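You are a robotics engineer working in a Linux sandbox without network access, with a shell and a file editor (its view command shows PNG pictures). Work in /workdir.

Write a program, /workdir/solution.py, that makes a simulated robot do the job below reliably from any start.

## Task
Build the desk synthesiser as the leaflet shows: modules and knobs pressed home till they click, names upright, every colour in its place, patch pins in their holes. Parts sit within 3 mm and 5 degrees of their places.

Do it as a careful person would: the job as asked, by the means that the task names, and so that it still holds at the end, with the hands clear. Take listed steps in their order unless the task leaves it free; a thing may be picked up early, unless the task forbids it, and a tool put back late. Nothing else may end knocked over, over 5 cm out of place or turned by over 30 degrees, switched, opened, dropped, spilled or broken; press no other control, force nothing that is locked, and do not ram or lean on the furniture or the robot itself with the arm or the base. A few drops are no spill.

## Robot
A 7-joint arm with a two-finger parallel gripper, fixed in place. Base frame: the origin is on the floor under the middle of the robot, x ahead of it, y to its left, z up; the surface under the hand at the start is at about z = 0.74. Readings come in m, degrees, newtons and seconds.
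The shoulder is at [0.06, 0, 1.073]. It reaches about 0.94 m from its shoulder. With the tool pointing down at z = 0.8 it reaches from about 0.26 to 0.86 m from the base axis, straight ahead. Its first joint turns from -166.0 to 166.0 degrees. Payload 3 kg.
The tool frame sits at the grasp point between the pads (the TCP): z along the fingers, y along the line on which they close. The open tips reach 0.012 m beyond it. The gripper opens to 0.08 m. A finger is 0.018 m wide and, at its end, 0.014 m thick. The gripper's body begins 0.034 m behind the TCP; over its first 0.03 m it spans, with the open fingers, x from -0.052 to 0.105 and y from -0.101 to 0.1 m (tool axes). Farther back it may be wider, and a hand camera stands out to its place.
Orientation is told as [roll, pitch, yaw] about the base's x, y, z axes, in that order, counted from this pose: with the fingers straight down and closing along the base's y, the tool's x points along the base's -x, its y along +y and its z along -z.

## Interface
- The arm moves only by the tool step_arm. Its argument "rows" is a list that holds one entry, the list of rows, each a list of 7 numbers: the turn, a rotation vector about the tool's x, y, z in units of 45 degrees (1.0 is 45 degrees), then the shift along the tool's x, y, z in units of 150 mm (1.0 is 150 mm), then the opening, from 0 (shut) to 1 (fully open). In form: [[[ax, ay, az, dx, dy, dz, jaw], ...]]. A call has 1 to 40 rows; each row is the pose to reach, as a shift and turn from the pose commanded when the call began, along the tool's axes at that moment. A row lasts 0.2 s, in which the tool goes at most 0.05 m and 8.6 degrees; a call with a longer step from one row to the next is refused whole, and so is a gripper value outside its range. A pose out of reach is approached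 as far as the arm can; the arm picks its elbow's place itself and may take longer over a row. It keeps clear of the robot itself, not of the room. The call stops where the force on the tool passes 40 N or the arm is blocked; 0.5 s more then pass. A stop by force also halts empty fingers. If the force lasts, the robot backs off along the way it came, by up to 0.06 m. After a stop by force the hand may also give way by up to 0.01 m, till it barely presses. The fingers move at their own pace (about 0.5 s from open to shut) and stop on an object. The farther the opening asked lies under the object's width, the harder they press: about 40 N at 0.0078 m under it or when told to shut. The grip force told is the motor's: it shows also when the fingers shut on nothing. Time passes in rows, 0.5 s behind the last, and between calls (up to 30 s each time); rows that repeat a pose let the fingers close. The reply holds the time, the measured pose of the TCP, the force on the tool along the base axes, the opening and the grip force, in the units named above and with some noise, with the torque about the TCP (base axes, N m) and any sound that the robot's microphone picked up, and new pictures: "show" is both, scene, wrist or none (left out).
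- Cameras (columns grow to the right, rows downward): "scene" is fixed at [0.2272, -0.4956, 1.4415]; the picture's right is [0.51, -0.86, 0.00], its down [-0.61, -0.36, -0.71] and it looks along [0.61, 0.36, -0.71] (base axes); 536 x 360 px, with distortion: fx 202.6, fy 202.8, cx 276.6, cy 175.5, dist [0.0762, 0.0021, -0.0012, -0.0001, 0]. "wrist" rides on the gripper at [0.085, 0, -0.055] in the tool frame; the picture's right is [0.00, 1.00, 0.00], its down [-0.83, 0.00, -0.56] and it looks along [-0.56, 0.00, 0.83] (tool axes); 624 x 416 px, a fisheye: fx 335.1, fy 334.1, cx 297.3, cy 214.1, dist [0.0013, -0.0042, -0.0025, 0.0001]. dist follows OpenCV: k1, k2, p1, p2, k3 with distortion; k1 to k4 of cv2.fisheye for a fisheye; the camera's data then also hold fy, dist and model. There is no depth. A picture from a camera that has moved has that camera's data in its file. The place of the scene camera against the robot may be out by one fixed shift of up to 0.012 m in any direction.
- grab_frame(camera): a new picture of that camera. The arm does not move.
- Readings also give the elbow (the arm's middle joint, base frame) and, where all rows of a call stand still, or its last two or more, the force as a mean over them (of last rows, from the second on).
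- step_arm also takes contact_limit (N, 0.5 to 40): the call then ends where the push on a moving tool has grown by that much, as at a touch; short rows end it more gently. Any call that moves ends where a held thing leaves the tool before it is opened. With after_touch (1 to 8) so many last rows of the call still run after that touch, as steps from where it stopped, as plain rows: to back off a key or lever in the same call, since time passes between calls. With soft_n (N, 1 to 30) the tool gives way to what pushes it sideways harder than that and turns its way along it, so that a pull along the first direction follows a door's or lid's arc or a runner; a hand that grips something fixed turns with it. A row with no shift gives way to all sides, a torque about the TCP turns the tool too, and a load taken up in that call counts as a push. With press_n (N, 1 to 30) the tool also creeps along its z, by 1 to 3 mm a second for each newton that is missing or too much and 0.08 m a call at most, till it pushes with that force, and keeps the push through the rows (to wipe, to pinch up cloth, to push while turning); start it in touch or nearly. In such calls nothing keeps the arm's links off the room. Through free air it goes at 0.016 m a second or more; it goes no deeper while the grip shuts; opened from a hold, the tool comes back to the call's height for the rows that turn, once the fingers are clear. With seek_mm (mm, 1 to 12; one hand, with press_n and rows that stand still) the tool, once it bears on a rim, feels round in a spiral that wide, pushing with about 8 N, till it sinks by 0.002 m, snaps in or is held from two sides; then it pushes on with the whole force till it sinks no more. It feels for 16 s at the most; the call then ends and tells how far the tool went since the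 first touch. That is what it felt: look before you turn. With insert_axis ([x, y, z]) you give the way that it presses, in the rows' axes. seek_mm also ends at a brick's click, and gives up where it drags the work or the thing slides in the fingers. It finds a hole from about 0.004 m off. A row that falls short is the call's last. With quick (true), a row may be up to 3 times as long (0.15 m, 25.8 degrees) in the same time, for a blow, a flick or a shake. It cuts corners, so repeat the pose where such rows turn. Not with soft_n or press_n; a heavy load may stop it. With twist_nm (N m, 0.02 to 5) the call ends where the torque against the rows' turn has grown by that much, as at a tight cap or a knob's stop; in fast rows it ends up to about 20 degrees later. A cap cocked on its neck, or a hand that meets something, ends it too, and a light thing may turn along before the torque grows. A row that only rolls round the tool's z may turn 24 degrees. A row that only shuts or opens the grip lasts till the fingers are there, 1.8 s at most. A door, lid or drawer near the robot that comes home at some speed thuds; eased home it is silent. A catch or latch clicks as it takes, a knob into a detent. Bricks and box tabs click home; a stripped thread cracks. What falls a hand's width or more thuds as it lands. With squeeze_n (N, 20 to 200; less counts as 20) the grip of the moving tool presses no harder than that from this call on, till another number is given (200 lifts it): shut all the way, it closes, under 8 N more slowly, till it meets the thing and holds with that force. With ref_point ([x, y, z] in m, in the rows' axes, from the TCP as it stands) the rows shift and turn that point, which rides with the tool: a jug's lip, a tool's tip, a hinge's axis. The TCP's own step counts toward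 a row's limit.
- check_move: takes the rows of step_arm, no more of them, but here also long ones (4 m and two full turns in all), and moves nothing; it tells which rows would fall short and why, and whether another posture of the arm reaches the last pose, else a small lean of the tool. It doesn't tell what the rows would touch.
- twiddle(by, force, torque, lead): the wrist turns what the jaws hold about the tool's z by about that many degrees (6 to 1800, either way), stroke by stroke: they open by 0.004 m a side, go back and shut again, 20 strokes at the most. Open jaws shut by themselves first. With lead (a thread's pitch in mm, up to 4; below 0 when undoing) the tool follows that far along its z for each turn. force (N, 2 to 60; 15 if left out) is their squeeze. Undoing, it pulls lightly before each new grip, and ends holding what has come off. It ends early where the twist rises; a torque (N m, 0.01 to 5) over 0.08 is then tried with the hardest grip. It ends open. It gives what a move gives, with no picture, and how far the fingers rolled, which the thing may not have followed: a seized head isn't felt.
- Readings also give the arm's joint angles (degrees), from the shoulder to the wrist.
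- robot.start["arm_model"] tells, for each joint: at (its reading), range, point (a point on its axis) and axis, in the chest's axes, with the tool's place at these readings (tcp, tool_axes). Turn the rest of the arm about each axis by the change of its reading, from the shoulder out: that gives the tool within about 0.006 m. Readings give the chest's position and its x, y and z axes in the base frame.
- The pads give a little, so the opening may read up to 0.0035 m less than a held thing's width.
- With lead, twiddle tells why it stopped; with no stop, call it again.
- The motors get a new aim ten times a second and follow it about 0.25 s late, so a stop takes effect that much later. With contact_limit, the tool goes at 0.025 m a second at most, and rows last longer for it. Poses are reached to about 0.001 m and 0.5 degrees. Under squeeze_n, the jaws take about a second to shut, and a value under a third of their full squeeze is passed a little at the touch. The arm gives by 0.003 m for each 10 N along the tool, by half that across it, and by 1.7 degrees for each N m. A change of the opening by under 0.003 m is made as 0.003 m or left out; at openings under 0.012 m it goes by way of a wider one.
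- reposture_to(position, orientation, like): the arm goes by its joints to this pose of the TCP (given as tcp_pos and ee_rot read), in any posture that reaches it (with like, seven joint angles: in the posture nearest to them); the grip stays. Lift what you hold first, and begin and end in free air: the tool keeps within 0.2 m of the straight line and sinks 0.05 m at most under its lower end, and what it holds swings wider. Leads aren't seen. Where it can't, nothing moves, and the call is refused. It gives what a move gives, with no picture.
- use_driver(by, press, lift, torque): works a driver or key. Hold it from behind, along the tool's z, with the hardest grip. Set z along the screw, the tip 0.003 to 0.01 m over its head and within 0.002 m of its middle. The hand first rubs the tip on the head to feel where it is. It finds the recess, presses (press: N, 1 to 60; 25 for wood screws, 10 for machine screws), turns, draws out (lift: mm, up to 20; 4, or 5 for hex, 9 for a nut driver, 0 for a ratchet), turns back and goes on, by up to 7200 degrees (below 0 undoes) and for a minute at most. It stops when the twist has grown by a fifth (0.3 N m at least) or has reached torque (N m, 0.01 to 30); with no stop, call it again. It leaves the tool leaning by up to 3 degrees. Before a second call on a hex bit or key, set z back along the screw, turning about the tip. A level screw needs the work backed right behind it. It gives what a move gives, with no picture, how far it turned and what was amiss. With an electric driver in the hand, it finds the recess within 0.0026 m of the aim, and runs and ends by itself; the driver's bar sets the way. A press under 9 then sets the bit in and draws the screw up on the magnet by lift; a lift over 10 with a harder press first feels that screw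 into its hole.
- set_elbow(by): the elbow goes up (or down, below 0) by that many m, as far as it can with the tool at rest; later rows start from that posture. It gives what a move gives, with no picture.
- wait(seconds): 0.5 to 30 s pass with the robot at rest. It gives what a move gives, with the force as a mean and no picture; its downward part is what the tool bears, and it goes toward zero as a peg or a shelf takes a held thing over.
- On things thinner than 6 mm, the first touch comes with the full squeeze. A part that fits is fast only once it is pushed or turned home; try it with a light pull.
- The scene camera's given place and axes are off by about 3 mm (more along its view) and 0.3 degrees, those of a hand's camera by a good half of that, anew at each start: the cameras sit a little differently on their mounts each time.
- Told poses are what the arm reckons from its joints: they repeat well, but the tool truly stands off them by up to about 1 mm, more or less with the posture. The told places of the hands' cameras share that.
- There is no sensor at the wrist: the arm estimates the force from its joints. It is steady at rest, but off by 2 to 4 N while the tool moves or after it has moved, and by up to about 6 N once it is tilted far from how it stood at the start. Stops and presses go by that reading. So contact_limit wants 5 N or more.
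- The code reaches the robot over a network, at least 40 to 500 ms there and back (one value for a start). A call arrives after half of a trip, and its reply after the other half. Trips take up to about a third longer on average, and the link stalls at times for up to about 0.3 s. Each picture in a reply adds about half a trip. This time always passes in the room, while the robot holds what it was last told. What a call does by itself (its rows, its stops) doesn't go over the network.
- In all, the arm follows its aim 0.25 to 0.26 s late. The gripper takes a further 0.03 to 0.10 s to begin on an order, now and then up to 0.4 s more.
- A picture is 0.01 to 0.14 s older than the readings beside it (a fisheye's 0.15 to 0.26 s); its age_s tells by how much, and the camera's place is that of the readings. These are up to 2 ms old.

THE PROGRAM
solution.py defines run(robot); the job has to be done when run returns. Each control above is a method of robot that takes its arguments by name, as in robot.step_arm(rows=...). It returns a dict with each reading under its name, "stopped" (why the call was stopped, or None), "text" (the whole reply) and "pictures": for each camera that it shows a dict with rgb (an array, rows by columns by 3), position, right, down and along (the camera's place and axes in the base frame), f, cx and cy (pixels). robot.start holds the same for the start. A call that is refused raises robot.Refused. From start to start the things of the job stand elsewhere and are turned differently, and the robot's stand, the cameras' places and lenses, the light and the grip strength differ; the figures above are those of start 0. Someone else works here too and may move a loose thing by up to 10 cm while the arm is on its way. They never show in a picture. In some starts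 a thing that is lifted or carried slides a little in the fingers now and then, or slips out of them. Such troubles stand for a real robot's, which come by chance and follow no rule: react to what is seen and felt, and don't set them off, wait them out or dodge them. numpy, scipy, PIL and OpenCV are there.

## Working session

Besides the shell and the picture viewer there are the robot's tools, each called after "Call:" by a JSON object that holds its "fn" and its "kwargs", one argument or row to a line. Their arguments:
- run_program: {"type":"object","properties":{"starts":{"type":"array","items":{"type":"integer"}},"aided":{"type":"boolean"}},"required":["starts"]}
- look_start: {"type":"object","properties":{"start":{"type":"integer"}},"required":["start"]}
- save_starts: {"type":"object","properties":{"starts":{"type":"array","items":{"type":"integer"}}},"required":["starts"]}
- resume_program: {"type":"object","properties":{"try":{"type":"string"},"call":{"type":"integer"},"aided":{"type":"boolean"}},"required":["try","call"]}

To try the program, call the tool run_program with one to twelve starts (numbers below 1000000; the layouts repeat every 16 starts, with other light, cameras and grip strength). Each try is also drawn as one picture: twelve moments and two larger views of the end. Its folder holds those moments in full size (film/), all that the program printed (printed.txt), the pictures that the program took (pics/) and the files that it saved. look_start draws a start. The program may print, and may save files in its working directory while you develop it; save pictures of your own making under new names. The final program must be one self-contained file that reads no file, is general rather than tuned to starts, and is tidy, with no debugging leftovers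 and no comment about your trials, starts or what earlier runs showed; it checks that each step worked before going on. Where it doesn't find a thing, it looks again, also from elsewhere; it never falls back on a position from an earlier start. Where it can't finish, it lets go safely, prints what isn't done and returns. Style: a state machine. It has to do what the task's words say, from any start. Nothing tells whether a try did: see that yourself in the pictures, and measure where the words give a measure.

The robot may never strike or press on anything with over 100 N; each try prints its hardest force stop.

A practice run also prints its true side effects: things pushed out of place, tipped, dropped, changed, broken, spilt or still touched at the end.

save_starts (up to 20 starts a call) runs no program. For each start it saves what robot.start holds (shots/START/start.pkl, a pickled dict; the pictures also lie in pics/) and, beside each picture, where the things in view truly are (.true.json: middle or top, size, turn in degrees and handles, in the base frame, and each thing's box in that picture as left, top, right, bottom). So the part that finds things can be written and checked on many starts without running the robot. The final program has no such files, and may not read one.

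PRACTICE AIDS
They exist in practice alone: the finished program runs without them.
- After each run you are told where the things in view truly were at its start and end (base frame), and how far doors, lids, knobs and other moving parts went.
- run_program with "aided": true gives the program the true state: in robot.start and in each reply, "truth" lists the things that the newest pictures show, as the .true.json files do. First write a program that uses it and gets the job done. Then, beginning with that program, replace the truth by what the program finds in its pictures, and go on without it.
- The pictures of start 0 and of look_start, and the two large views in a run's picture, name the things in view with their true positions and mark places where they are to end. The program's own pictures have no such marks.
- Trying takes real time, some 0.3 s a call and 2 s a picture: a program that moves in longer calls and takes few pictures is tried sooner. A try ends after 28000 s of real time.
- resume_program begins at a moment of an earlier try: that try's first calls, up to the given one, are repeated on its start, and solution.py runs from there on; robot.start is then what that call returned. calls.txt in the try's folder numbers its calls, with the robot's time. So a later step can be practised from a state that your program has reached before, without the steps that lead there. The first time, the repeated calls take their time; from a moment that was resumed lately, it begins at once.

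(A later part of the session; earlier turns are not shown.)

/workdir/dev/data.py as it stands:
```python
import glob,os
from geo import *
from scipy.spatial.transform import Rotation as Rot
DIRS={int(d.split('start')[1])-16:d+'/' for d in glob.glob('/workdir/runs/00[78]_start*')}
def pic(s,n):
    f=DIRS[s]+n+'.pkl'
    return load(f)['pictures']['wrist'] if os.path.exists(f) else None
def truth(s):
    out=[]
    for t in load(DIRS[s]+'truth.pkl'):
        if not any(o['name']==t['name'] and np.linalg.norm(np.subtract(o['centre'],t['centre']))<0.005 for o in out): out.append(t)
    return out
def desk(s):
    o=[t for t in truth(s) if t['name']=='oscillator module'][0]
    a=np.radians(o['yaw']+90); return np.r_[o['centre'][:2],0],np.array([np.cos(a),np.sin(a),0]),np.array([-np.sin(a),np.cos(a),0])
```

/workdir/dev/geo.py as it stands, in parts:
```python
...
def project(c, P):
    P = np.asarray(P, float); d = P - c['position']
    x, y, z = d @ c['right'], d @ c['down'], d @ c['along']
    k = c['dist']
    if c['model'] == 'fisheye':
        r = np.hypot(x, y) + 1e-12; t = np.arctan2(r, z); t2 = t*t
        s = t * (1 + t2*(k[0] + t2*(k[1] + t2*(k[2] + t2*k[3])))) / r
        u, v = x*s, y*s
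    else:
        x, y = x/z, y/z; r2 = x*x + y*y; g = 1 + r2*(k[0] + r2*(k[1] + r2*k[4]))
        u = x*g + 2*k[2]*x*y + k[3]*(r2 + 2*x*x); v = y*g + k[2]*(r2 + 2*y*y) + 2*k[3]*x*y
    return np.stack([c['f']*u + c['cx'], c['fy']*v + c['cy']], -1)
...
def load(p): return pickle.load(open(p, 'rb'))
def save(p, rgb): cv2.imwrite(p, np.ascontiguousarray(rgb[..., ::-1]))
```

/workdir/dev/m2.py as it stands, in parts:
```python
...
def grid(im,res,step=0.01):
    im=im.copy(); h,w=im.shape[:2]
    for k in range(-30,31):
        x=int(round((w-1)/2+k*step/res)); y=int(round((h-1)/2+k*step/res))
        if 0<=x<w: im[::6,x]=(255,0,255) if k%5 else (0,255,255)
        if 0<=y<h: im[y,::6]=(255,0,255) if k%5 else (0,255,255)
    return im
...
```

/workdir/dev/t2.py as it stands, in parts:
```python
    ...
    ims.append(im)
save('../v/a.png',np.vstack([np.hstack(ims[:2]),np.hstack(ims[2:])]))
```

View /workdir/v/a.png

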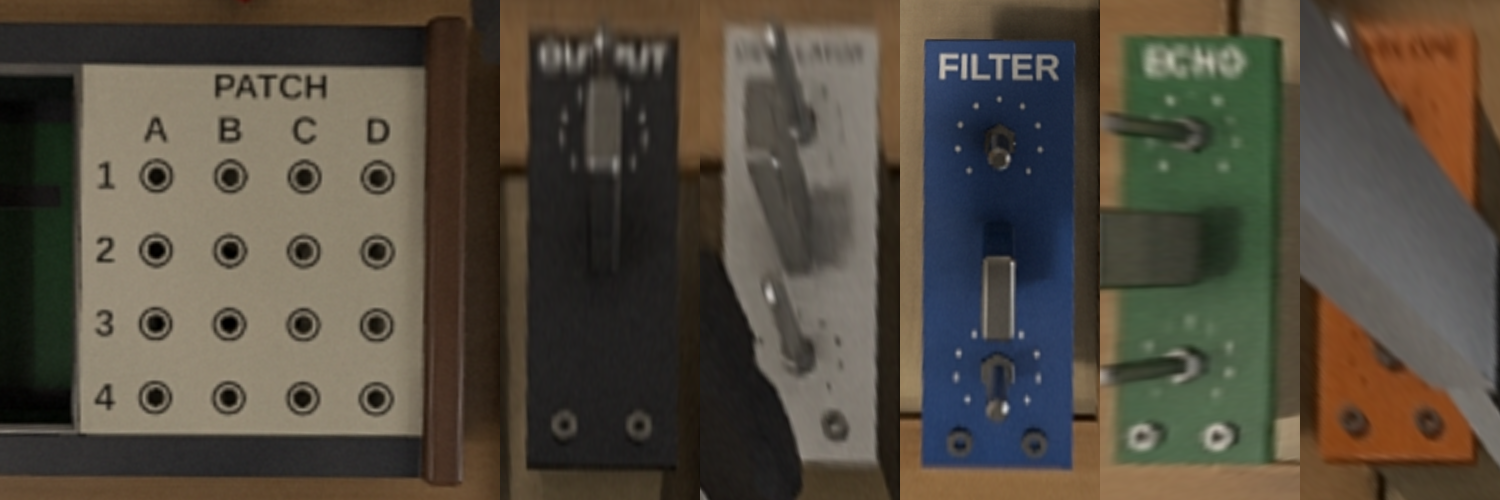

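```bash
cd /workdir && cat > src/10_base.py <<'EOF'
"""Builds the desk synthesiser: modules into the case, knobs onto the shafts, pins into the holes.

Lengths are in metres and angles in degrees. The case's frame has x toward the patch panel and
y toward the end where the names stand; a module's frame has y toward its name.
"""
import itertools
import math
from dataclasses import dataclass, field, replace

import cv2
import numpy as np
from scipy import ndimage
from scipy.optimize import least_squares
from scipy.spatial.transform import Rotation

UP = np.array([0.0, 0.0, 1.0])

# The leaflet: modules from left to right with their upper and lower knobs, then the pins.
MODULES = (('oscillator', 'silver', ('red', 'black')),
           ('filter', 'blue', ('cream', 'black')),
           ('envelope', 'orange', ('black', 'cream')),
           ('echo', 'green', ('cream', 'red')),
           ('output', 'black', ('red',)))
PINS = (('red', 'A1'), ('red', 'C2'), ('yellow', 'B3'), ('yellow', 'D4'),
        ('green', 'D1'), ('green', 'A4'))

# Heights above the floor.
DESK = 0.740
BOARD = DESK + 0.006
RIM = DESK + 0.009
BLOCK = DESK + 0.021
PATCH_PANEL = DESK + 0.040
MODULE_PANEL = DESK + 0.042

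# Sizes of the parts, and the places in the case's frame.
CASE_HALF = np.array([0.180, 0.070])
MODULE_HALF = np.array([0.0225, 0.064])
MODULE_HEIGHT = 0.028
TAB_HALF = np.array([0.0045, 0.011])
TAB_HEIGHT = 0.018
SHAFTS = (0.034, -0.034)
SHAFT_HEIGHT = 0.013
BAYS = -0.141 + 0.0455 * np.arange(5)
HOLES = np.array([(0.087 + 0.022 * column, 0.022 - 0.022 * row)
                  for column in range(4) for row in range(4)])
RADIUS = {'knob': 0.008, 'pin': 0.006}
LENGTH = {'knob': 0.017, 'pin': 0.020}
TIP_RADIUS = 0.0023
TIP_LENGTH = 0.013

# The hand camera's place and line of sight in the tool's frame.
CAMERA = np.array([0.085, 0.0, -0.055])
SIGHT = np.array([-0.562, 0.0, 0.827])


def unit(v):
    return v / np.maximum(np.linalg.norm(v, axis=-1, keepdims=True), 1e-12)


def wrap(angle):
    return (angle + 180.0) % 360.0 - 180.0


def bearing(v):
    return np.degrees(np.arctan2(v[..., 1], v[..., 0]))


def heading(yaw, rise=0.0):
    """Unit vectors at these bearings, rising by so many degrees."""
    yaw, rise = np.broadcast_arrays(np.radians(yaw), np.radians(rise))
    return np.stack([np.cos(yaw) * np.cos(rise), np.sin(yaw) * np.cos(rise), np.sin(rise)], -1)


def tool_axes(yaw, tilt):
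    """The tool's axes as columns; it closes level, and a tilt above 0 lifts the camera's side."""
    return np.stack([-heading(yaw, -np.asarray(tilt)), heading(yaw + 90.0 + 0.0 * np.asarray(tilt)),
                     heading(yaw, -90.0 - np.asarray(tilt))], -1)


def lattice(*axes):
    """All combinations of the values, one to a row."""
    return np.stack(np.meshgrid(*axes, indexing='ij'), -1).reshape(-1, len(axes))


def outline(half, step):
    """Points round a rectangle and their outward normals."""
    points, normals = [], []
    for axis, sign in itertools.product((0, 1), (-1, 1)):
        side = half[1 - axis]
        along = np.linspace(-side, side, max(2, int(2 * side / step)) + 2)[1:-1]
        points.append(np.insert(along[:, None], axis, sign * half[axis], 1))
        normals.append(np.tile(sign * np.eye(2)[axis], (len(along), 1)))
    return np.concatenate(points), np.concatenate(normals)


def spread(poses, points):
    """Flat points of a thing's frame in the room, for poses given as rows of x, y, z, yaw."""
    poses = np.asarray(poses, float)[..., None, :]
    points = np.asarray(points, float)
    return (poses[..., :3] + points[..., :1] * heading(poses[..., 3])
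            + points[..., 1:2] * heading(poses[..., 3] + 90.0))


@dataclass
class Frame:
    """A flat thing's middle, at the height of its face, and its turn."""
    x: float
    y: float
    z: float
    yaw: float

    @property
    def row(self):
        return np.array([self.x, self.y, self.z, self.yaw])

    def at(self, x=0.0, y=0.0, z=None):
        point = spread(self.row, [(x, y)])[0]
        return point if z is None else np.append(point[:2], z)

    def local(self, points):
        offset = np.asarray(points)[..., :2] - (self.x, self.y)
        return np.stack([offset @ heading(self.yaw)[:2], offset @ heading(self.yaw + 90.0)[:2]], -1)

    def covers(self, points, half):
        return (np.abs(self.local(points)) <= half).all(-1)
EOF
cat > src/30_view.py <<'EOF'


# ---------------------------------------------------------------------------------- pictures

class View:
    """A picture of the hand camera, with its lens and its corrected place."""

    def __init__(self, picture, opening):
        self.told = picture
        self.focal = np.array([picture['f'], picture['fy']])
        self.middle = np.array([picture['cx'], picture['cy']])
        self.lens = np.append(picture['dist'][::-1], 1.0)
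        self.rgb = picture['rgb'].astype(np.float32)
        self.log = np.log(cv2.GaussianBlur(self.rgb, (0, 0), 0.7) + 6.0)
        self.correct(np.zeros(6))
        self.clear = self.unhidden(opening)

    def correct(self, mount):
        """Applies the camera's shift and turn on its mount, given in its own axes."""
        axes = np.column_stack([self.told[name] for name in ('right', 'down', 'along')])
        self.position = self.told['position'] + axes @ mount[:3]
        self.axes = axes @ Rotation.from_rotvec(mount[3:]).as_matrix()

    def unhidden(self, opening):
        """Marks the pixels that show neither the hand nor the rim of the lens."""
        rows, columns = np.indices(self.rgb.shape[:2])
        radius = np.hypot(columns - self.middle[0], rows - self.middle[1]) / self.focal[0]
        clear = ((radius < 1.0) & (rows < self.middle[1] + 0.48 * self.focal[1])).astype(np.uint8)
        clear[[0, 1, -2, -1]] = clear[:, [0, 1, -2, -1]] = 0
        camera_axes = np.column_stack([(0, 1, 0), np.cross(SIGHT, (0, 1, 0)), SIGHT])
        for side in (-1, 1):
            corners = np.concatenate([lattice((-0.013, 0.013), (-0.003, 0.018), (0.015, -0.01)),
                                      lattice((-0.014, 0.014), (0.0, 0.032), (-0.02, -0.04))])
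            corners[:, 1] = side * (corners[:, 1] + opening / 2)
            pixels = self.through_lens((corners - CAMERA) @ camera_axes)
            cv2.fillConvexPoly(clear, cv2.convexHull(pixels.astype(np.int32)), 0)
        return clear

    def through_lens(self, rays):
        across = np.hypot(rays[..., 0], rays[..., 1]) + 1e-12
        angle = np.arctan2(across, rays[..., 2])
        scale = angle * np.polyval(self.lens, angle ** 2) / across
        return rays[..., :2] * scale[..., None] * self.focal + self.middle

    def project(self, points):
        return self.through_lens((points - self.position) @ self.axes)

    def on_level(self, pixels, z):
        """Where the rays through these pixels meet the height z."""
        flat = (np.asarray(pixels, float) - self.middle) / self.focal
        radius = np.linalg.norm(flat, axis=-1, keepdims=True)
        angle = radius / np.polyval(self.lens, radius ** 2)
        rays = np.concatenate([unit(flat) * np.sin(angle), np.cos(angle)], -1) @ self.axes.T
        return self.position + rays * (z - self.position[2]) / np.minimum(rays[..., 2:], -0.05)

    def sees(self, points):
        return sample(self.clear, self.project(points), cv2.INTER_NEAREST) > 0

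    def plan(self, image, frame, half, step):
        """The image laid on the frame's plane, rows along its y, and where that is in sight."""
        x, y = plan_axes(half, step)
        pixels = self.project(spread(frame.row, np.stack(np.meshgrid(x, y), -1).reshape(-1, 2)))
        pixels = pixels.reshape(len(y), len(x), 2)
        return sample(image, pixels), sample(self.clear, pixels, cv2.INTER_NEAREST) > 0


def sample(image, pixels, method=cv2.INTER_LINEAR):
    shape = pixels.shape[:-1]
    flat = pixels.reshape(-1, 2).astype(np.float32)
    padded = np.pad(flat, ((0, -len(flat) % 256), (0, 0))).reshape(-1, 256, 2)
    values = cv2.remap(image, padded, None, method)
    return values.reshape(-1, *image.shape[2:])[:len(flat)].reshape(*shape, *image.shape[2:])


def plan_axes(half, step):
    return [step * np.arange(-round(h / step), round(h / step) + 1) for h in half]


class Drawing:
    """A plan of a thing, painted from boxes and discs, to be matched against pictures."""

    def __init__(self, half, step, ground):
        self.step = step
        self.x, self.y = np.meshgrid(*plan_axes(half, step))
        self.image = np.tile(np.float32(ground), (*self.x.shape, 1))

    def paint(self, depth, colour):
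        share = np.clip(0.5 + depth / (1.5 * self.step), 0, 1)[..., None]
        self.image += np.float32(share * (np.float32(colour) - self.image))

    def box(self, x, y, half, colour):
        self.paint(np.minimum(half[0] - abs(self.x - x), half[1] - abs(self.y - y)), colour)

    def disc(self, x, y, radius, colour):
        self.paint(radius - np.hypot(self.x - x, self.y - y), colour)


def match_turned(plan, seen, drawing, frame, turns):
    """The best match of the drawing in a plan about the frame, as its score and its pose."""
    plan = np.where(seen[..., None], plan, plan[seen].mean(0)).astype(np.float32)
    size = plan.shape[1::-1]
    middle = (np.array(size) - 1) / 2
    best = (-1.0, frame)
    for turn in turns:
        turned = cv2.warpAffine(plan, cv2.getRotationMatrix2D(tuple(middle), float(turn), 1.0),
                                size, borderValue=plan.mean((0, 1)).tolist())
        scores = cv2.matchTemplate(turned, drawing.image, cv2.TM_CCOEFF_NORMED)
        _, score, _, corner = cv2.minMaxLoc(np.nan_to_num(scores))
        if best[0] < score < 0.999:
            offset = (corner + (np.array(drawing.x.shape[::-1]) - 1) / 2 - middle) * drawing.step
            turned_frame = replace(frame, yaw=frame.yaw + turn)
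            best = (score, Frame(*turned_frame.at(*offset), turned_frame.yaw))
    return best


# ---------------------------------------------------------------------------------- the case

PAINT = {'silver': (170, 168, 165), 'blue': (35, 70, 140), 'orange': (200, 95, 30),
         'green': (65, 130, 70), 'black': (45, 45, 48), 'cream': (205, 195, 165)}


def case_drawing(step, fitted):
    """The case from above, with so many modules in it."""
    drawing = Drawing(CASE_HALF, step, (85, 55, 40))
    drawing.box(0, 0, (0.168, 0.080), (55, 55, 60))
    drawing.box(BAYS[2], 0, (0.115, 0.056), (110, 110, 110))
    for bay, x in enumerate(BAYS):
        if bay < fitted:
            drawing.box(x, 0, MODULE_HALF, PAINT[MODULES[bay][1]])
        else:
            drawing.box(x, 0, (0.020, 0.052), (18, 35, 18))
    drawing.box(0.116, 0, (0.052, 0.055), PAINT['cream'])
    for x, y in HOLES:
        drawing.disc(x, y, 0.004, (70, 65, 55))
    return drawing


def search_case(views, fitted):
    """The likeliest pose of the case in these views, with its score."""
    coarse, fine = case_drawing(0.005, fitted), case_drawing(0.002, fitted)
    found = []
    for view in views:
        frame = Frame(*view.on_level(view.middle - (0, 30), PATCH_PANEL), 0.0)
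        plan, seen = view.plan(cv2.GaussianBlur(view.log, (0, 0), 1.0), frame, (0.5, 0.5), coarse.step)
        _, frame = match_turned(np.exp(plan / 2), seen, rooted(coarse), frame, np.arange(0, 360, 5))
        plan, seen = view.plan(view.log, frame, CASE_HALF + 0.03, fine.step)
        if seen.mean() > 0.5:
            found.append(match_turned(np.exp(plan / 2), seen, rooted(fine), frame, np.arange(-4, 5)))
    return max(found, key=lambda item: item[0], default=(0.0, None))


def rooted(drawing):
    copy = Drawing((0, 0), drawing.step, (0,))
    copy.x, copy.image = drawing.x, np.sqrt(drawing.image + 6)
    return copy


def find_holes(view, case, play):
    """The patch holes in sight within play of their expected places: their numbers and pixels."""
    ring = Drawing((0.007, 0.007), 0.00035, (1.0,))
    for radius, shade in ((0.0050, 0.35), (0.0040, 1.0), (0.0026, 0.1)):
        ring.disc(0, 0, radius, (shade,))
    pattern = cv2.GaussianBlur(ring.image, (0, 0), 1.2)
    grey = view.rgb.mean(2)
    numbers, pixels = [], []
    for number, hole in enumerate(HOLES):
        frame = Frame(*case.at(*hole), case.yaw)
        plan, seen = view.plan(grey, frame, (0.007 + play,) * 2, ring.step)
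        scores = cv2.matchTemplate(plan, pattern, cv2.TM_CCOEFF_NORMED)
        _, score, _, (x, y) = cv2.minMaxLoc(scores)
        if score > 0.7 and seen.all() and 0 < min(x, y) and max(x, y) < len(scores) - 1:
            peak = np.array([x + vertex(scores[y, x - 1:x + 2]), y + vertex(scores[y - 1:y + 2, x])])
            numbers.append(number)
            pixels.append(view.project(frame.at(*(peak - (len(scores) - 1) / 2) * ring.step)))
    return numbers, np.reshape(pixels, (-1, 2))


def vertex(three):
    return 0.5 * (three[0] - three[2]) / min(three[0] - 2 * three[1] + three[2], -1e-9)


def fit_case(views, case, play, mount=None):
    """Fits the case, and the camera's mount if given, to the patch holes; None if too few agree."""
    sightings = [(view, *find_holes(view, case, play)) for view in views]
    sightings = [sighting for sighting in sightings if len(sighting[1]) >= 6]
    if len(sightings) < (1 if mount is None else 3):
        return None

    def misses(x):
        pose = case.row + (*x[:2] / 1000, 0, x[2])
        rest = []
        if mount is not None:
            pose[2] = PATCH_PANEL + x[3] / 1000
            rest = [np.append(x[3] / 1.0, x[4:] / (3, 3, 3, 6, 6, 6))]
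            for view in views:
                view.correct(x[4:] / 1000)
        return np.concatenate([(view.project(spread(pose, HOLES[numbers])) - pixels).ravel()
                               for view, numbers, pixels in sightings] + rest)

    first = np.zeros(3) if mount is None else np.append(np.zeros(4), 1000 * mount)
    fit = least_squares(misses, first, loss='soft_l1', f_scale=0.5)
    if np.median(np.abs(misses(fit.x))) > 0.8:
        return None
    if mount is not None:
        mount[:] = fit.x[4:] / 1000
    fit_case.last = (fit.x, np.median(np.abs(fit.fun)), [len(s[1]) for s in sightings])
    return Frame(*(case.row + (*fit.x[:2] / 1000, 0, fit.x[2])))
EOF
cat > dev/build.sh <<'EOF'
#!/bin/sh
cd /workdir && cat src/*.py > dev/sol.py
EOF
chmod +x dev/build.sh && dev/build.sh && cd dev && cat > ds.py <<'EOF'
import data, pickle, os, time, sys
from sol import *
from geo import save
np.set_printoptions(suppress=True, precision=4, linewidth=200)
def view(s, n, mount=None):
    f = data.DIRS[s] + n + '.pkl'
    if not os.path.exists(f): return None
    r = data.load(f); v = View(r['pictures']['wrist'], r['grip_width']); v.name = n
    if mount is not None: v.correct(mount)
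    return v
def views(s, pre, mount=None):
    return [v for v in (view(s, f'{p}{i}', mount) for p in pre.split() for i in range(6)) if v is not None]
truth = data.truth
CAL = pickle.load(open('/workdir/dev/cal.pkl', 'rb')) if os.path.exists('/workdir/dev/cal.pkl') else {}
EOF
cat > t_case.py <<'EOF'
from ds import *
out={}
for s in range(16):
    t=[t for t in truth(s) if 'case' in t['name']][0]; t0=time.time()
    sc,c=search_case(views(s,'over'),0); t1=time.time()
    e=lambda c:np.array([(c.x-t['centre'][0])*1000,(c.y-t['centre'][1])*1000,wrap(c.yaw-t['yaw'])]).round(1)
    V=views(s,'cal'); m=np.zeros(6)
    c1=fit_case(V[:1],c,0.009)
    c2=fit_case(V,c1,0.007,m); c2=fit_case(V,c2,0.002,m)
    x,med,n=fit_case.last
    print(s,round(sc,2),e(c),e(c1),e(c2),'dz',x[3].round(1),(m*1000).round(1),round(med,2),n,round(t1-t0,1),round(time.time()-t1,1))
    out[s]=(m,c2.row)
pickle.dump(out,open('cal.pkl','wb'))
EOF
python t_case.py
```

```text
0 0.91 [-0.7 -5.3  0. ] [-1.5 -3.5 -0.1] [ 0.2 -0.9 -0.1] dz 0.5 [-0.3  1.3  2.1 -5.8  4.2  0.3] 0.09 [16, 16, 16, 16] 1.6 0.3
1 0.96 [-1.4 -1.1  1. ] [ 1.8 -1.6  0.3] [-0.5 -2.4  0.5] dz 0.3 [-1.3 -1.4  3.4  1.3  6.9 -0.5] 0.13 [16, 16, 16, 16] 1.6 0.2
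2 0.84 [ 4.  -1.2  0. ] [ 2.3  1.1 -0.2] [ 1.3 -0.2 -0.3] dz 0.6 [ 0.1 -1.3 -0.   0.6 -1.2  1.1] 0.11 [16, 16, 16, 16] 1.6 0.2
3 0.96 [-1.1 -0.7  0. ] [-0.7 -0.2 -0.3] [-0.6  0.8 -0.2] dz 0.6 [ 0.8 -0.1  0.8 -3.6 -0.6 -0.5] 0.06 [16, 16, 16, 16] 1.5 0.2
4 0.96 [ 2.8 -0.7  0. ] [ 2.9 -1.5  0.1] [ 1.5 -1.5  0.1] dz 0.1 [-0.1 -1.3  1.2 -0.9  2.2  0.2] 0.14 [16, 16, 16, 16] 1.5 0.2
5 0.95 [-1.5 -1.1  0. ] [-0.3  1.3 -0.3] [-0.4  1.1 -0.2] dz 0.4 [-0.9 -1.5  2.  -5.   3.7  0.2] 0.12 [16, 16, 16, 16] 1.5 0.2
6 0.94 [ 3.7 -5.4  0. ] [ 1.7 -5.5  0.5] [-0.6 -1.4  0.7] dz 0.6 [ 2.  -0.1  2.5 -0.9  9.8 -1.6] 0.11 [16, 16, 16, 16] 1.5 0.2
7 0.9 [0.6 0.1 0. ] [ 0.7  0.2 -0.1] [1.  0.8 0.1] dz 1.3 [-1.6  0.8 -0.9 -0.9  7.4 -1.9] 0.2 [16, 16, 16, 16] 1.5 0.2
8 0.95 [ 1.3 -6.8  0. ] [ 0.5 -4.7 -0.2] [-1.  -2.7 -0.1] dz 0.2 [ 1.  -0.1 -0.5 -0.8  5.1 -0.8] 0.11 [16, 16, 16, 16] 1.5 0.2
9 0.93 [ 0.3 -2.9  0. ] [ 2.1 -2.1 -0.4] [ 1.9 -1.  -0.4] dz 0.5 [ 1.1 -0.6  0.7 -1.9  0.4 -0.5] 0.06 [16, 16, 16, 16] 1.5 0.2
10 0.93 [-2.6 -5.1  1. ] [-1.2 -1.6  0.3] [ 0.5 -2.9  0.3] dz 0.7 [-2.1  1.   3.2 -0.5  0.3 -0.1] 0.07 [16, 16, 16, 16] 1.5 0.2
11 0.92 [ 1.6  1.6 -1. ] [ 3.1  1.3 -0.4] [ 1.4 -0.  -0.5] dz 0.2 [-0.3 -1.9  0.6 -0.1  0.7  0.1] 0.06 [16, 16, 16, 16] 1.5 0.2
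12 0.95 [-3.3  0.4  0. ] [-1.2  0.  -0.1] [-0.7  0.2 -0.1] dz 0.3 [-0.3 -0.8  3.2 -4.9  0.1  0.2] 0.08 [16, 16, 16, 16] 1.5 0.2
13 0.96 [ 0.3 -2.5  1. ] [ 0.4 -3.8  0.6] [ 0.8 -1.4  0.5] dz -0.1 [ 2.6  0.1 -1.  -3.8 -1.7  1.5] 0.1 [16, 16, 16, 16] 1.5 0.2
14 0.95 [0.5 0.3 0. ] [ 0.5  0.1 -0.4] [ 0.3  0.8 -0.4] dz 0.3 [ 0.3 -0.2  3.  -1.1  1.7 -0.1] 0.06 [16, 16, 16, 16] 1.5 0.2
15 0.95 [-2.4 -3.   0. ] [-1.6 -3.   0. ] [-0.1 -2.1  0. ] dz 0.2 [ 1.5  0.9  3.9 -0.8 -0.9  0.2] 0.1 [16, 16, 16, 16] 1.5 0.2
```

```bash
cd /workdir/dev && cat > t3.py <<'EOF'
from ds import *
E=[]
for s in range(16):
    t=[t for t in truth(s) if 'case' in t['name']][0]; c=Frame(*CAL[s][1]); T=Frame(*t['centre'],t['yaw'])
    p=c.at(0.12,-0.011); e=T.local(p)-(0.12,-0.011); d=p-T.at(0.12,-0.011); az=bearing(p-[0.06,0,0])
    E.append([*e*1000,d@heading(az)*1000,d@heading(az+90)*1000]); print(s,t['yaw'],np.round(E[-1],1))
print(np.mean(E,0),np.std(E,0))
EOF
python t3.py
```

```text
0 -142.0 [ 0.4  0.5 -0.5 -0.5]
1 -46.0 [ 1.4 -1.  -0.8 -1.6]
2 -122.0 [-0.6  0.7  0.8 -0.4]
3 134.0 [ 0.9 -0.7  0.8  0.9]
4 -44.0 [ 2.2  0.2  0.9 -2. ]
5 69.0 [0.8 0.3 0.6 0.6]
6 -46.0 [ 0.7 -0.   0.2 -0.7]
7 51.0 [ 1.3 -0.   1.3 -0.2]
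8 -102.0 [ 2.9 -0.7 -2.6 -1.4]
9 8.0 [ 1.6 -2.1  2.1 -1.6]
10 -50.0 [ 2.6 -0.8 -0.2 -2.7]
11 52.0 [ 0.7 -2.1  1.2 -1.9]
12 -46.0 [-0.7 -0.6 -0.7  0.5]
13 -44.0 [ 1.6  0.6  1.2 -1.3]
14 -132.0 [-0.9 -1.2  0.6  1.4]
15 -90.0 [ 2.1 -0.   0.9 -2. ]
[ 1.0793 -0.4278  0.3599 -0.7954] [1.0873 0.8402 1.0727 1.1503]
```

```bash
cd /workdir && sed -i 's/HOLES = np.array(\[(0.087/HOLES = np.array([(0.088/' src/10_base.py && dev/build.sh && cd dev && python t_case.py >/dev/null && cat > t4.py <<'EOF'
from ds import *
import matplotlib; matplotlib.use('Agg')
import matplotlib.pyplot as plt
fig,ax=plt.subplots(1,3,figsize=(15,6))
def f(l): return np.array([l[...,0]-l[...,1],l[...,1]-l[...,2],l[...,1]]).T
for s in range(16):
    m,row=CAL[s]; c=Frame(*row)
    P=spread(row,HOLES[[0,1,2,4,5,6,8,9,10]]+0.011*np.array([1,-1]))
    W=np.array([np.median(sample(v.log,v.project(P)),0) for v in views(s,'cal',m)])
    w=np.median(W,0)
    V=views(s,'sur',m)
    D=np.array([np.median(v.log[100:290,150:450].reshape(-1,3),0) for v in V])
    print(s,'panel',f(W).round(2).tolist()[:3],'med',f(D[:1]-w).round(2).tolist())
    def pl(l,mk):
        F=f(l-w); col=np.clip(np.exp(l-w)*[.85,.8,.68],0,1)
        ax[0].scatter(F[0],F[1],color=col,marker=mk,s=14,edgecolors='k',linewidths=.2); ax[1].scatter(F[0],F[2],color=col,marker=mk,s=14,edgecolors='k',linewidths=.2); ax[2].scatter(F[1],F[2],color=col,marker=mk,s=14,edgecolors='k',linewidths=.2)
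    for t in truth(s):
        p=np.array(t['centre'])
        if 'knob' in t['name'] or 'pin' in t['name']:
            if 'pin' in t['name'] and t['tilt']==90: p=p-0.006*heading(t['yaw']+90)
            if 'pin' in t['name'] and t['tilt']!=90: continue
            for v in V[:6:2]:
                if v.sees(p[None])[0]:
                    pl(sample(v.log,v.project(p[None]))[0],'o' if 'knob' in t['name'] else '^')
                    q=p+0.022*heading(np.arange(0,360,30)); pl(np.median(sample(v.log,v.project(q)),0),'+')
        if 'module' in t['name']:
            q=spread(np.r_[p[:2],p[2]+.005,t['yaw']],[(.015,0.015),(-.015,0.015),(.015,-0.015),(-.015,-0.015)])
            for v in views(s,'mod',m):
                if v.sees(q).all(): pl(np.median(sample(v.log,v.project(q)),0),'s')
for a,(x,y) in zip(ax,[('r-g','g-b'),('r-g','g'),('g-b','g')]): a.set_xlabel(x); a.set_ylabel(y); a.grid()
plt.tight_layout(); plt.savefig('../v/a.png',dpi=100)
EOF
python t4.py 2>&1 | grep -v Warn | grep -v "ax\[0\]"
```

```text
Traceback (most recent call last):
  File "/workdir/dev/t4.py", line 2, in <module>
    import matplotlib; matplotlib.use('Agg')
    ^^^^^^^^^^^^^^^^^
ModuleNotFoundError: No module named 'matplotlib'
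```

View /workdir/v/a.png

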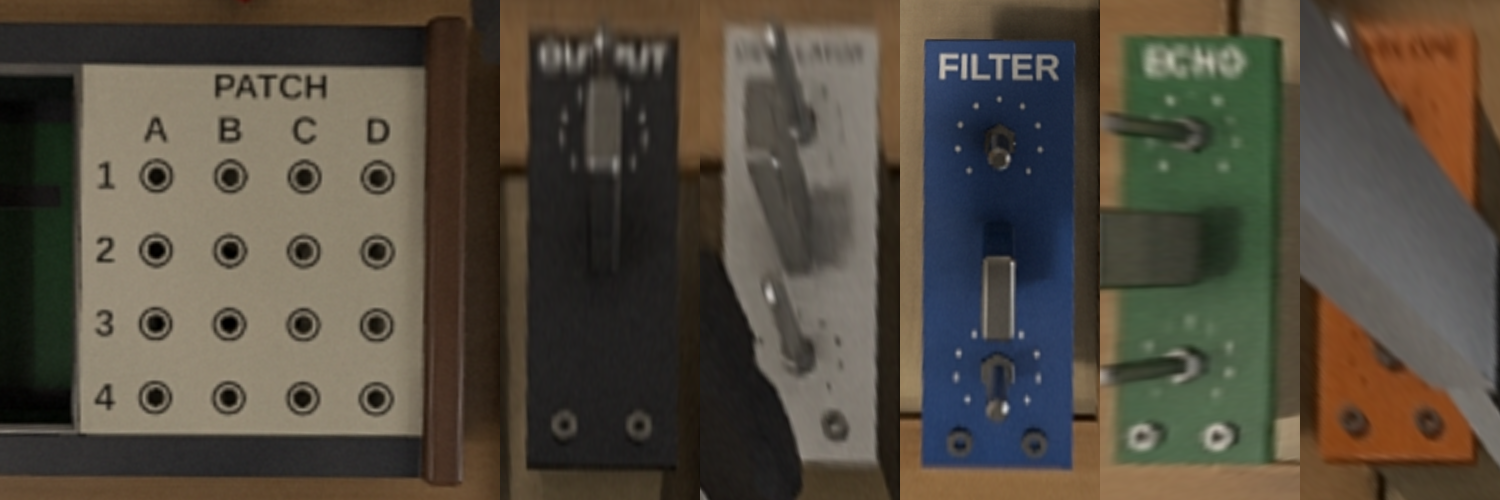

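```bash
cd /workdir/dev && cat > t4.py <<'EOF'
from ds import *
def f(l): return np.array([l[...,0]-l[...,1],l[...,1]-l[...,2],l[...,1]]).T
im=np.full((560,1500,3),255,np.uint8)
rng=[(-1.2,1.6),(-1.4,1.6),(-2.3,0.7)]; pairs=[(0,1),(0,2),(1,2)]
def px(k,F):
    a,b=pairs[k]; return int(k*500+10+480*(F[a]-rng[a][0])/(rng[a][1]-rng[a][0])), int(550-540*(F[b]-rng[b][0])/(rng[b][1]-rng[b][0]))
for k,(a,b) in enumerate(pairs):
    for v in np.arange(-2.5,2,.5):
        F=np.zeros(3); F[a]=v
        if rng[a][0]<v<rng[a][1]: x=px(k,F)[0]; cv2.line(im,(x,0),(x,560),(220,)*3 if v else (150,)*3); cv2.putText(im,str(v),(x,555),0,.35,(0,0,0))
        F=np.zeros(3); F[b]=v
        if rng[b][0]<v<rng[b][1]: y=px(k,F)[1]; cv2.line(im,(k*500,y),(k*500+490,y),(220,)*3 if v else (150,)*3); cv2.putText(im,str(v),(k*500,y),0,.35,(0,0,0))
for s in range(16):
    m,row=CAL[s]; c=Frame(*row)
    P=spread(row,HOLES[[0,1,2,4,5,6,8,9,10]]+0.011*np.array([1,-1]))
    W=np.array([np.median(sample(v.log,v.project(P)),0) for v in views(s,'cal',m)])
    w=np.median(W,0)
    V=views(s,'sur',m)
    print(s,'panel',np.exp(W).round().astype(int).tolist())
    def pl(l,mk):
        F=f(l-w); col=(np.clip(np.exp(l-w)*[.85,.8,.68],0,1)*255).tolist()
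        for k in range(3):
            if mk=='o': cv2.circle(im,px(k,F),3,col,-1); cv2.circle(im,px(k,F),3,(0,0,0),1)
            else: cv2.drawMarker(im,px(k,F),col,{'^':5,'+':0,'s':4}[mk],7,1)
    for t in truth(s):
        p=np.array(t['centre'])
        if 'knob' in t['name'] or 'pin' in t['name']:
            if 'pin' in t['name'] and t['tilt']==90: p=p-0.006*heading(t['yaw']+90)
            if 'pin' in t['name'] and t['tilt']!=90: continue
            for v in V[:6:2]:
                if v.sees(p[None])[0]:
                    pl(sample(v.log,v.project(p[None]))[0],'o' if 'knob' in t['name'] else '^')
                    q=p+0.022*heading(np.arange(0,360,30)); pl(np.median(sample(v.log,v.project(q)),0),'+')
        if 'module' in t['name']:
            q=spread(np.r_[p[:2],p[2]+.005,t['yaw']],[(.015,0.015),(-.015,0.015),(.015,-0.015),(-.015,-0.015)])
            for v in views(s,'mod',m):
                if v.sees(q).all(): pl(np.median(sample(v.log,v.project(q)),0),'s')
save('../v/a.png',im)
EOF
python t4.py
```

```text
0 panel [[196, 196, 174], [194, 194, 176], [168, 168, 150], [180, 180, 160]]
1 panel [[212, 195, 162], [211, 195, 165], [207, 190, 159], [206, 189, 158]]
2 panel [[235, 229, 209], [244, 242, 229], [166, 159, 144], [236, 230, 211]]
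3 panel [[197, 167, 135], [189, 160, 129], [215, 181, 146], [193, 164, 132]]
4 panel [[194, 176, 152], [211, 193, 169], [205, 186, 159], [209, 188, 162]]
5 panel [[221, 208, 171], [260, 253, 216], [197, 184, 151], [246, 238, 201]]
6 panel [[198, 189, 164], [205, 198, 178], [208, 199, 173], [193, 185, 161]]
7 panel [[192, 172, 144], [241, 223, 192], [215, 193, 160], [261, 244, 212]]
8 panel [[230, 214, 188], [241, 227, 204], [180, 165, 144], [242, 225, 197]]
9 panel [[178, 158, 131], [185, 163, 137], [190, 168, 140], [180, 159, 132]]
10 panel [[225, 215, 186], [237, 234, 211], [175, 164, 137], [230, 223, 192]]
11 panel [[175, 154, 120], [179, 158, 124], [179, 158, 124], [161, 143, 112]]
12 panel [[198, 194, 171], [206, 205, 184], [156, 154, 132], [219, 215, 188]]
13 panel [[211, 194, 163], [235, 220, 190], [191, 175, 145], [225, 207, 172]]
14 panel [[206, 198, 178], [212, 202, 186], [211, 201, 182], [217, 207, 187]]
15 panel [[228, 211, 176], [233, 220, 190], [214, 196, 163], [219, 202, 169]]
```

View /workdir/v/a.png

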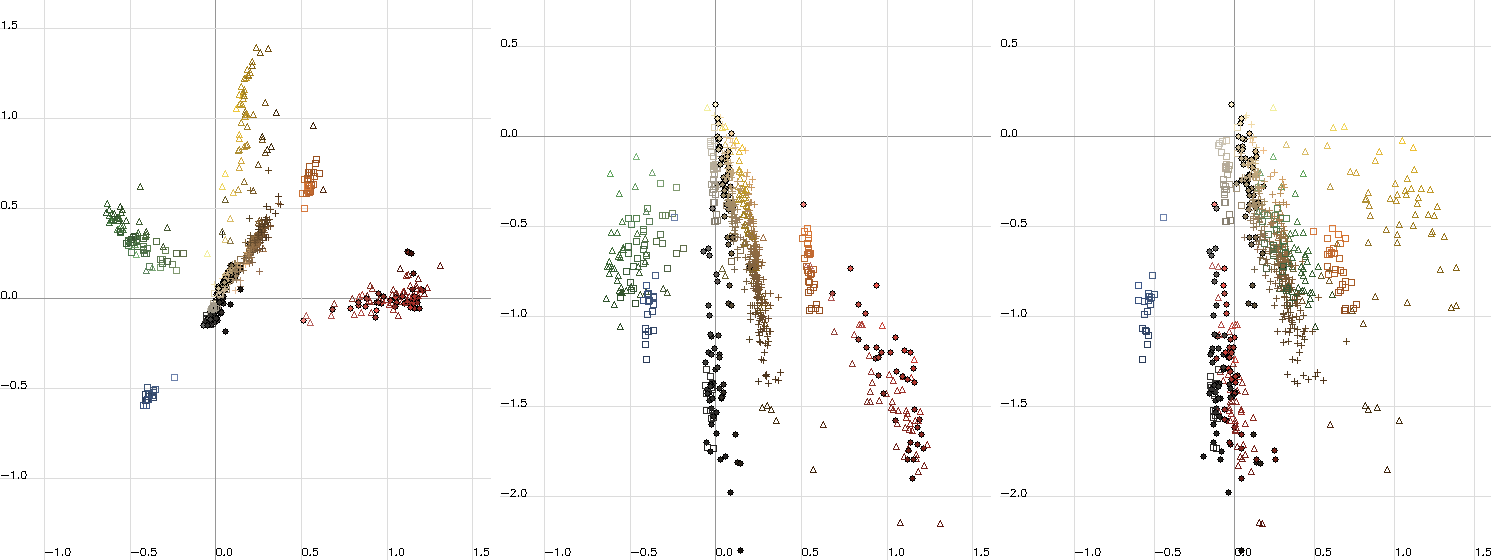

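```bash
cd /workdir/dev && cat > t5.py <<'EOF'
from ds import *
ims=[]
for s in map(int,sys.argv[1:]):
    m,row=CAL[s]; O,ex,ey=data.desk(s); yaw=bearing(ex)
    c=O+ex*-0.03+ey*-0.62; fr=Frame(c[0],c[1],0.752,yaw-90)
    V=views(s,'sur',m); acc=0; wsum=0; half=(0.2,0.22); st=0.0008
    x,y=plan_axes(half,st); P=spread(fr.row,np.stack(np.meshgrid(x,y),-1).reshape(-1,2)).reshape(len(y),len(x),3)
    W=[];I=[]
    for v in V:
        im,seen=v.plan(v.rgb,fr,half,st); d=v.position-P; n=np.linalg.norm(d,axis=-1)
        W.append(seen*(d[...,2]/n)**4/n); I.append(im)
    k=np.argmax(W,0); im=np.take_along_axis(np.array(I),k[None,...,None],0)[0][::-1].astype(np.uint8).copy()
    cv2.putText(im,str(s),(5,20),0,.7,(255,0,255),2); ims.append(im)
save('../v/a.png',np.vstack([np.hstack(ims[i:i+3]) for i in range(0,len(ims),3)]))
EOF
python t5.py 0 1 2 3 5 7
```

```text
(no output)
```

View /workdir/v/a.png

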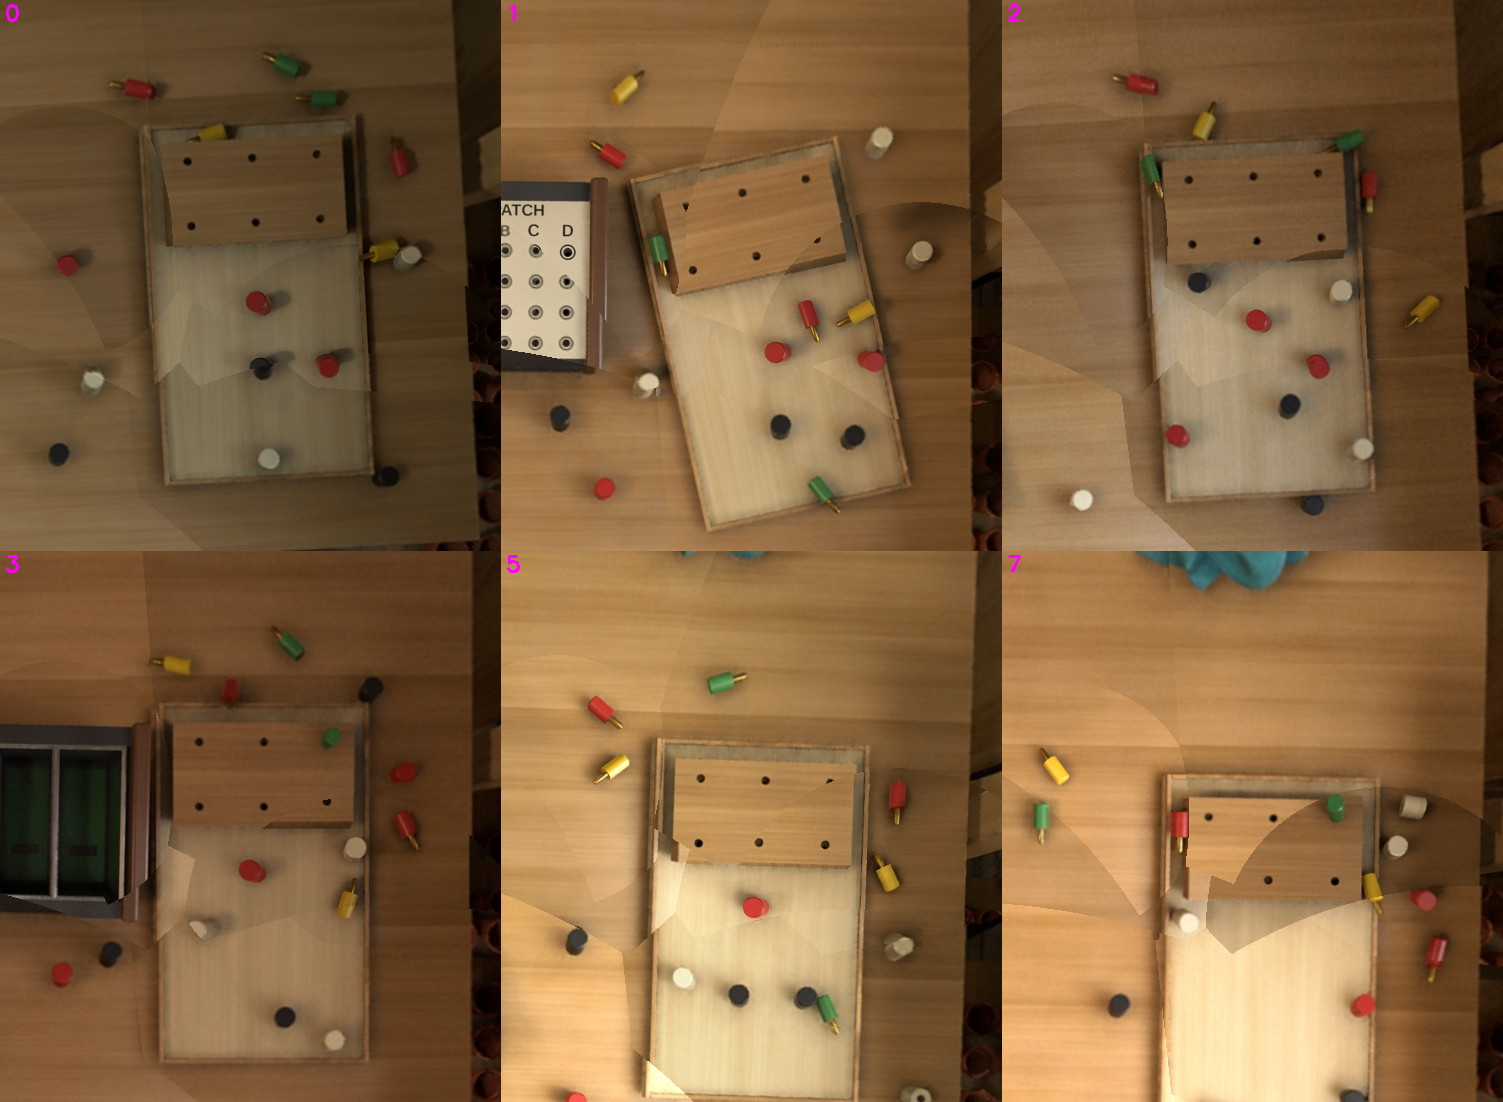

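```bash
cd /workdir/dev && cat > t6.py <<'EOF'
from ds import *
ims=[]
for s in (15,3):
    m,row=CAL[s]; O,ex,ey=data.desk(s); yaw=bearing(ex)
    c=O+ex*-0.03+ey*-0.75; V=views(s,'over sur cal',m); half=(0.45,0.5); st=0.003
    zs=np.arange(0.3,1.05,0.01); S=[]
    for z in zs:
        fr=Frame(c[0],c[1],z,yaw-90); I=[];M=[]
        for v in V:
            if v.position[2]<z+0.1: continue
            im,seen=v.plan(cv2.GaussianBlur(v.log.mean(2),(0,0),1),fr,half,st); im=im-cv2.blur(im,(9,9)); im/=np.sqrt(cv2.blur(im*im,(9,9))+1e-5); seen=cv2.erode(seen.astype(np.uint8),np.ones((9,9)))
            I.append(im*seen); M.append(seen)
        I=np.array(I); n=np.sum(M,0).astype(float)
        S.append(cv2.blur(((I.sum(0)**2-(I**2).sum(0))/(n*(n-1)+2)).astype(np.float32),(11,11)))
    S=np.array(S); k=S.argmax(0); ok=S.max(0)>0.25
    col=cv2.applyColorMap((k*255/len(zs)).astype(np.uint8),cv2.COLORMAP_JET)[...,::-1]*ok[...,None]
    im,_=V[0].plan(V[0].rgb,Frame(c[0],c[1],0.74,yaw-90),half,st)
    out=cv2.resize(np.hstack([col[::-1],im[::-1].astype(np.uint8)]),None,fx=1.3,fy=1.3); ims.append(out)
    x,y=plan_axes(half,st)
    for yy in (-0.15,0,0.15,0.3):
        j=np.abs(y-yy).argmin(); print(s,yy,[(round(float(x[i]),2),round(float(zs[k[j,i]]),2)) for i in range(140,300,10) if ok[j,i]])
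save('../v/a.png',np.hstack(ims).astype(np.uint8))
EOF
python t6.py
```

```text
15 -0.15 [(-0.03, 0.74), (0.0, 0.75), (0.03, 0.73), (0.09, 0.76), (0.33, 0.68)]
15 0 [(-0.03, 0.75), (0.0, 0.74), (0.03, 0.74), (0.06, 0.74), (0.09, 0.8), (0.12, 0.76), (0.15, 0.8), (0.18, 0.8), (0.36, 0.68), (0.39, 0.67)]
15 0.15 [(-0.03, 0.74), (0.0, 0.74), (0.03, 0.74), (0.06, 0.74), (0.15, 0.67), (0.18, 0.71), (0.27, 0.72)]
15 0.3 [(0.27, 0.57), (0.36, 0.37), (0.39, 0.52), (0.42, 0.49)]
3 -0.15 [(-0.03, 0.74), (0.0, 0.74), (0.06, 0.84), (0.09, 0.86), (0.12, 0.86), (0.15, 0.86), (0.18, 0.87), (0.24, 0.86), (0.27, 0.85)]
3 0 [(0.0, 0.74), (0.03, 0.74), (0.06, 0.86), (0.09, 0.86), (0.12, 0.86), (0.15, 0.86), (0.18, 0.86), (0.21, 0.85), (0.24, 0.73), (0.27, 0.72), (0.3, 0.79), (0.33, 0.63), (0.36, 0.81), (0.39, 0.78)]
3 0.15 [(-0.03, 0.74), (0.0, 0.74), (0.27, 0.71), (0.36, 0.6), (0.39, 0.64)]
3 0.3 [(-0.03, 0.75), (0.06, 0.72), (0.24, 0.64), (0.36, 0.56)]
```

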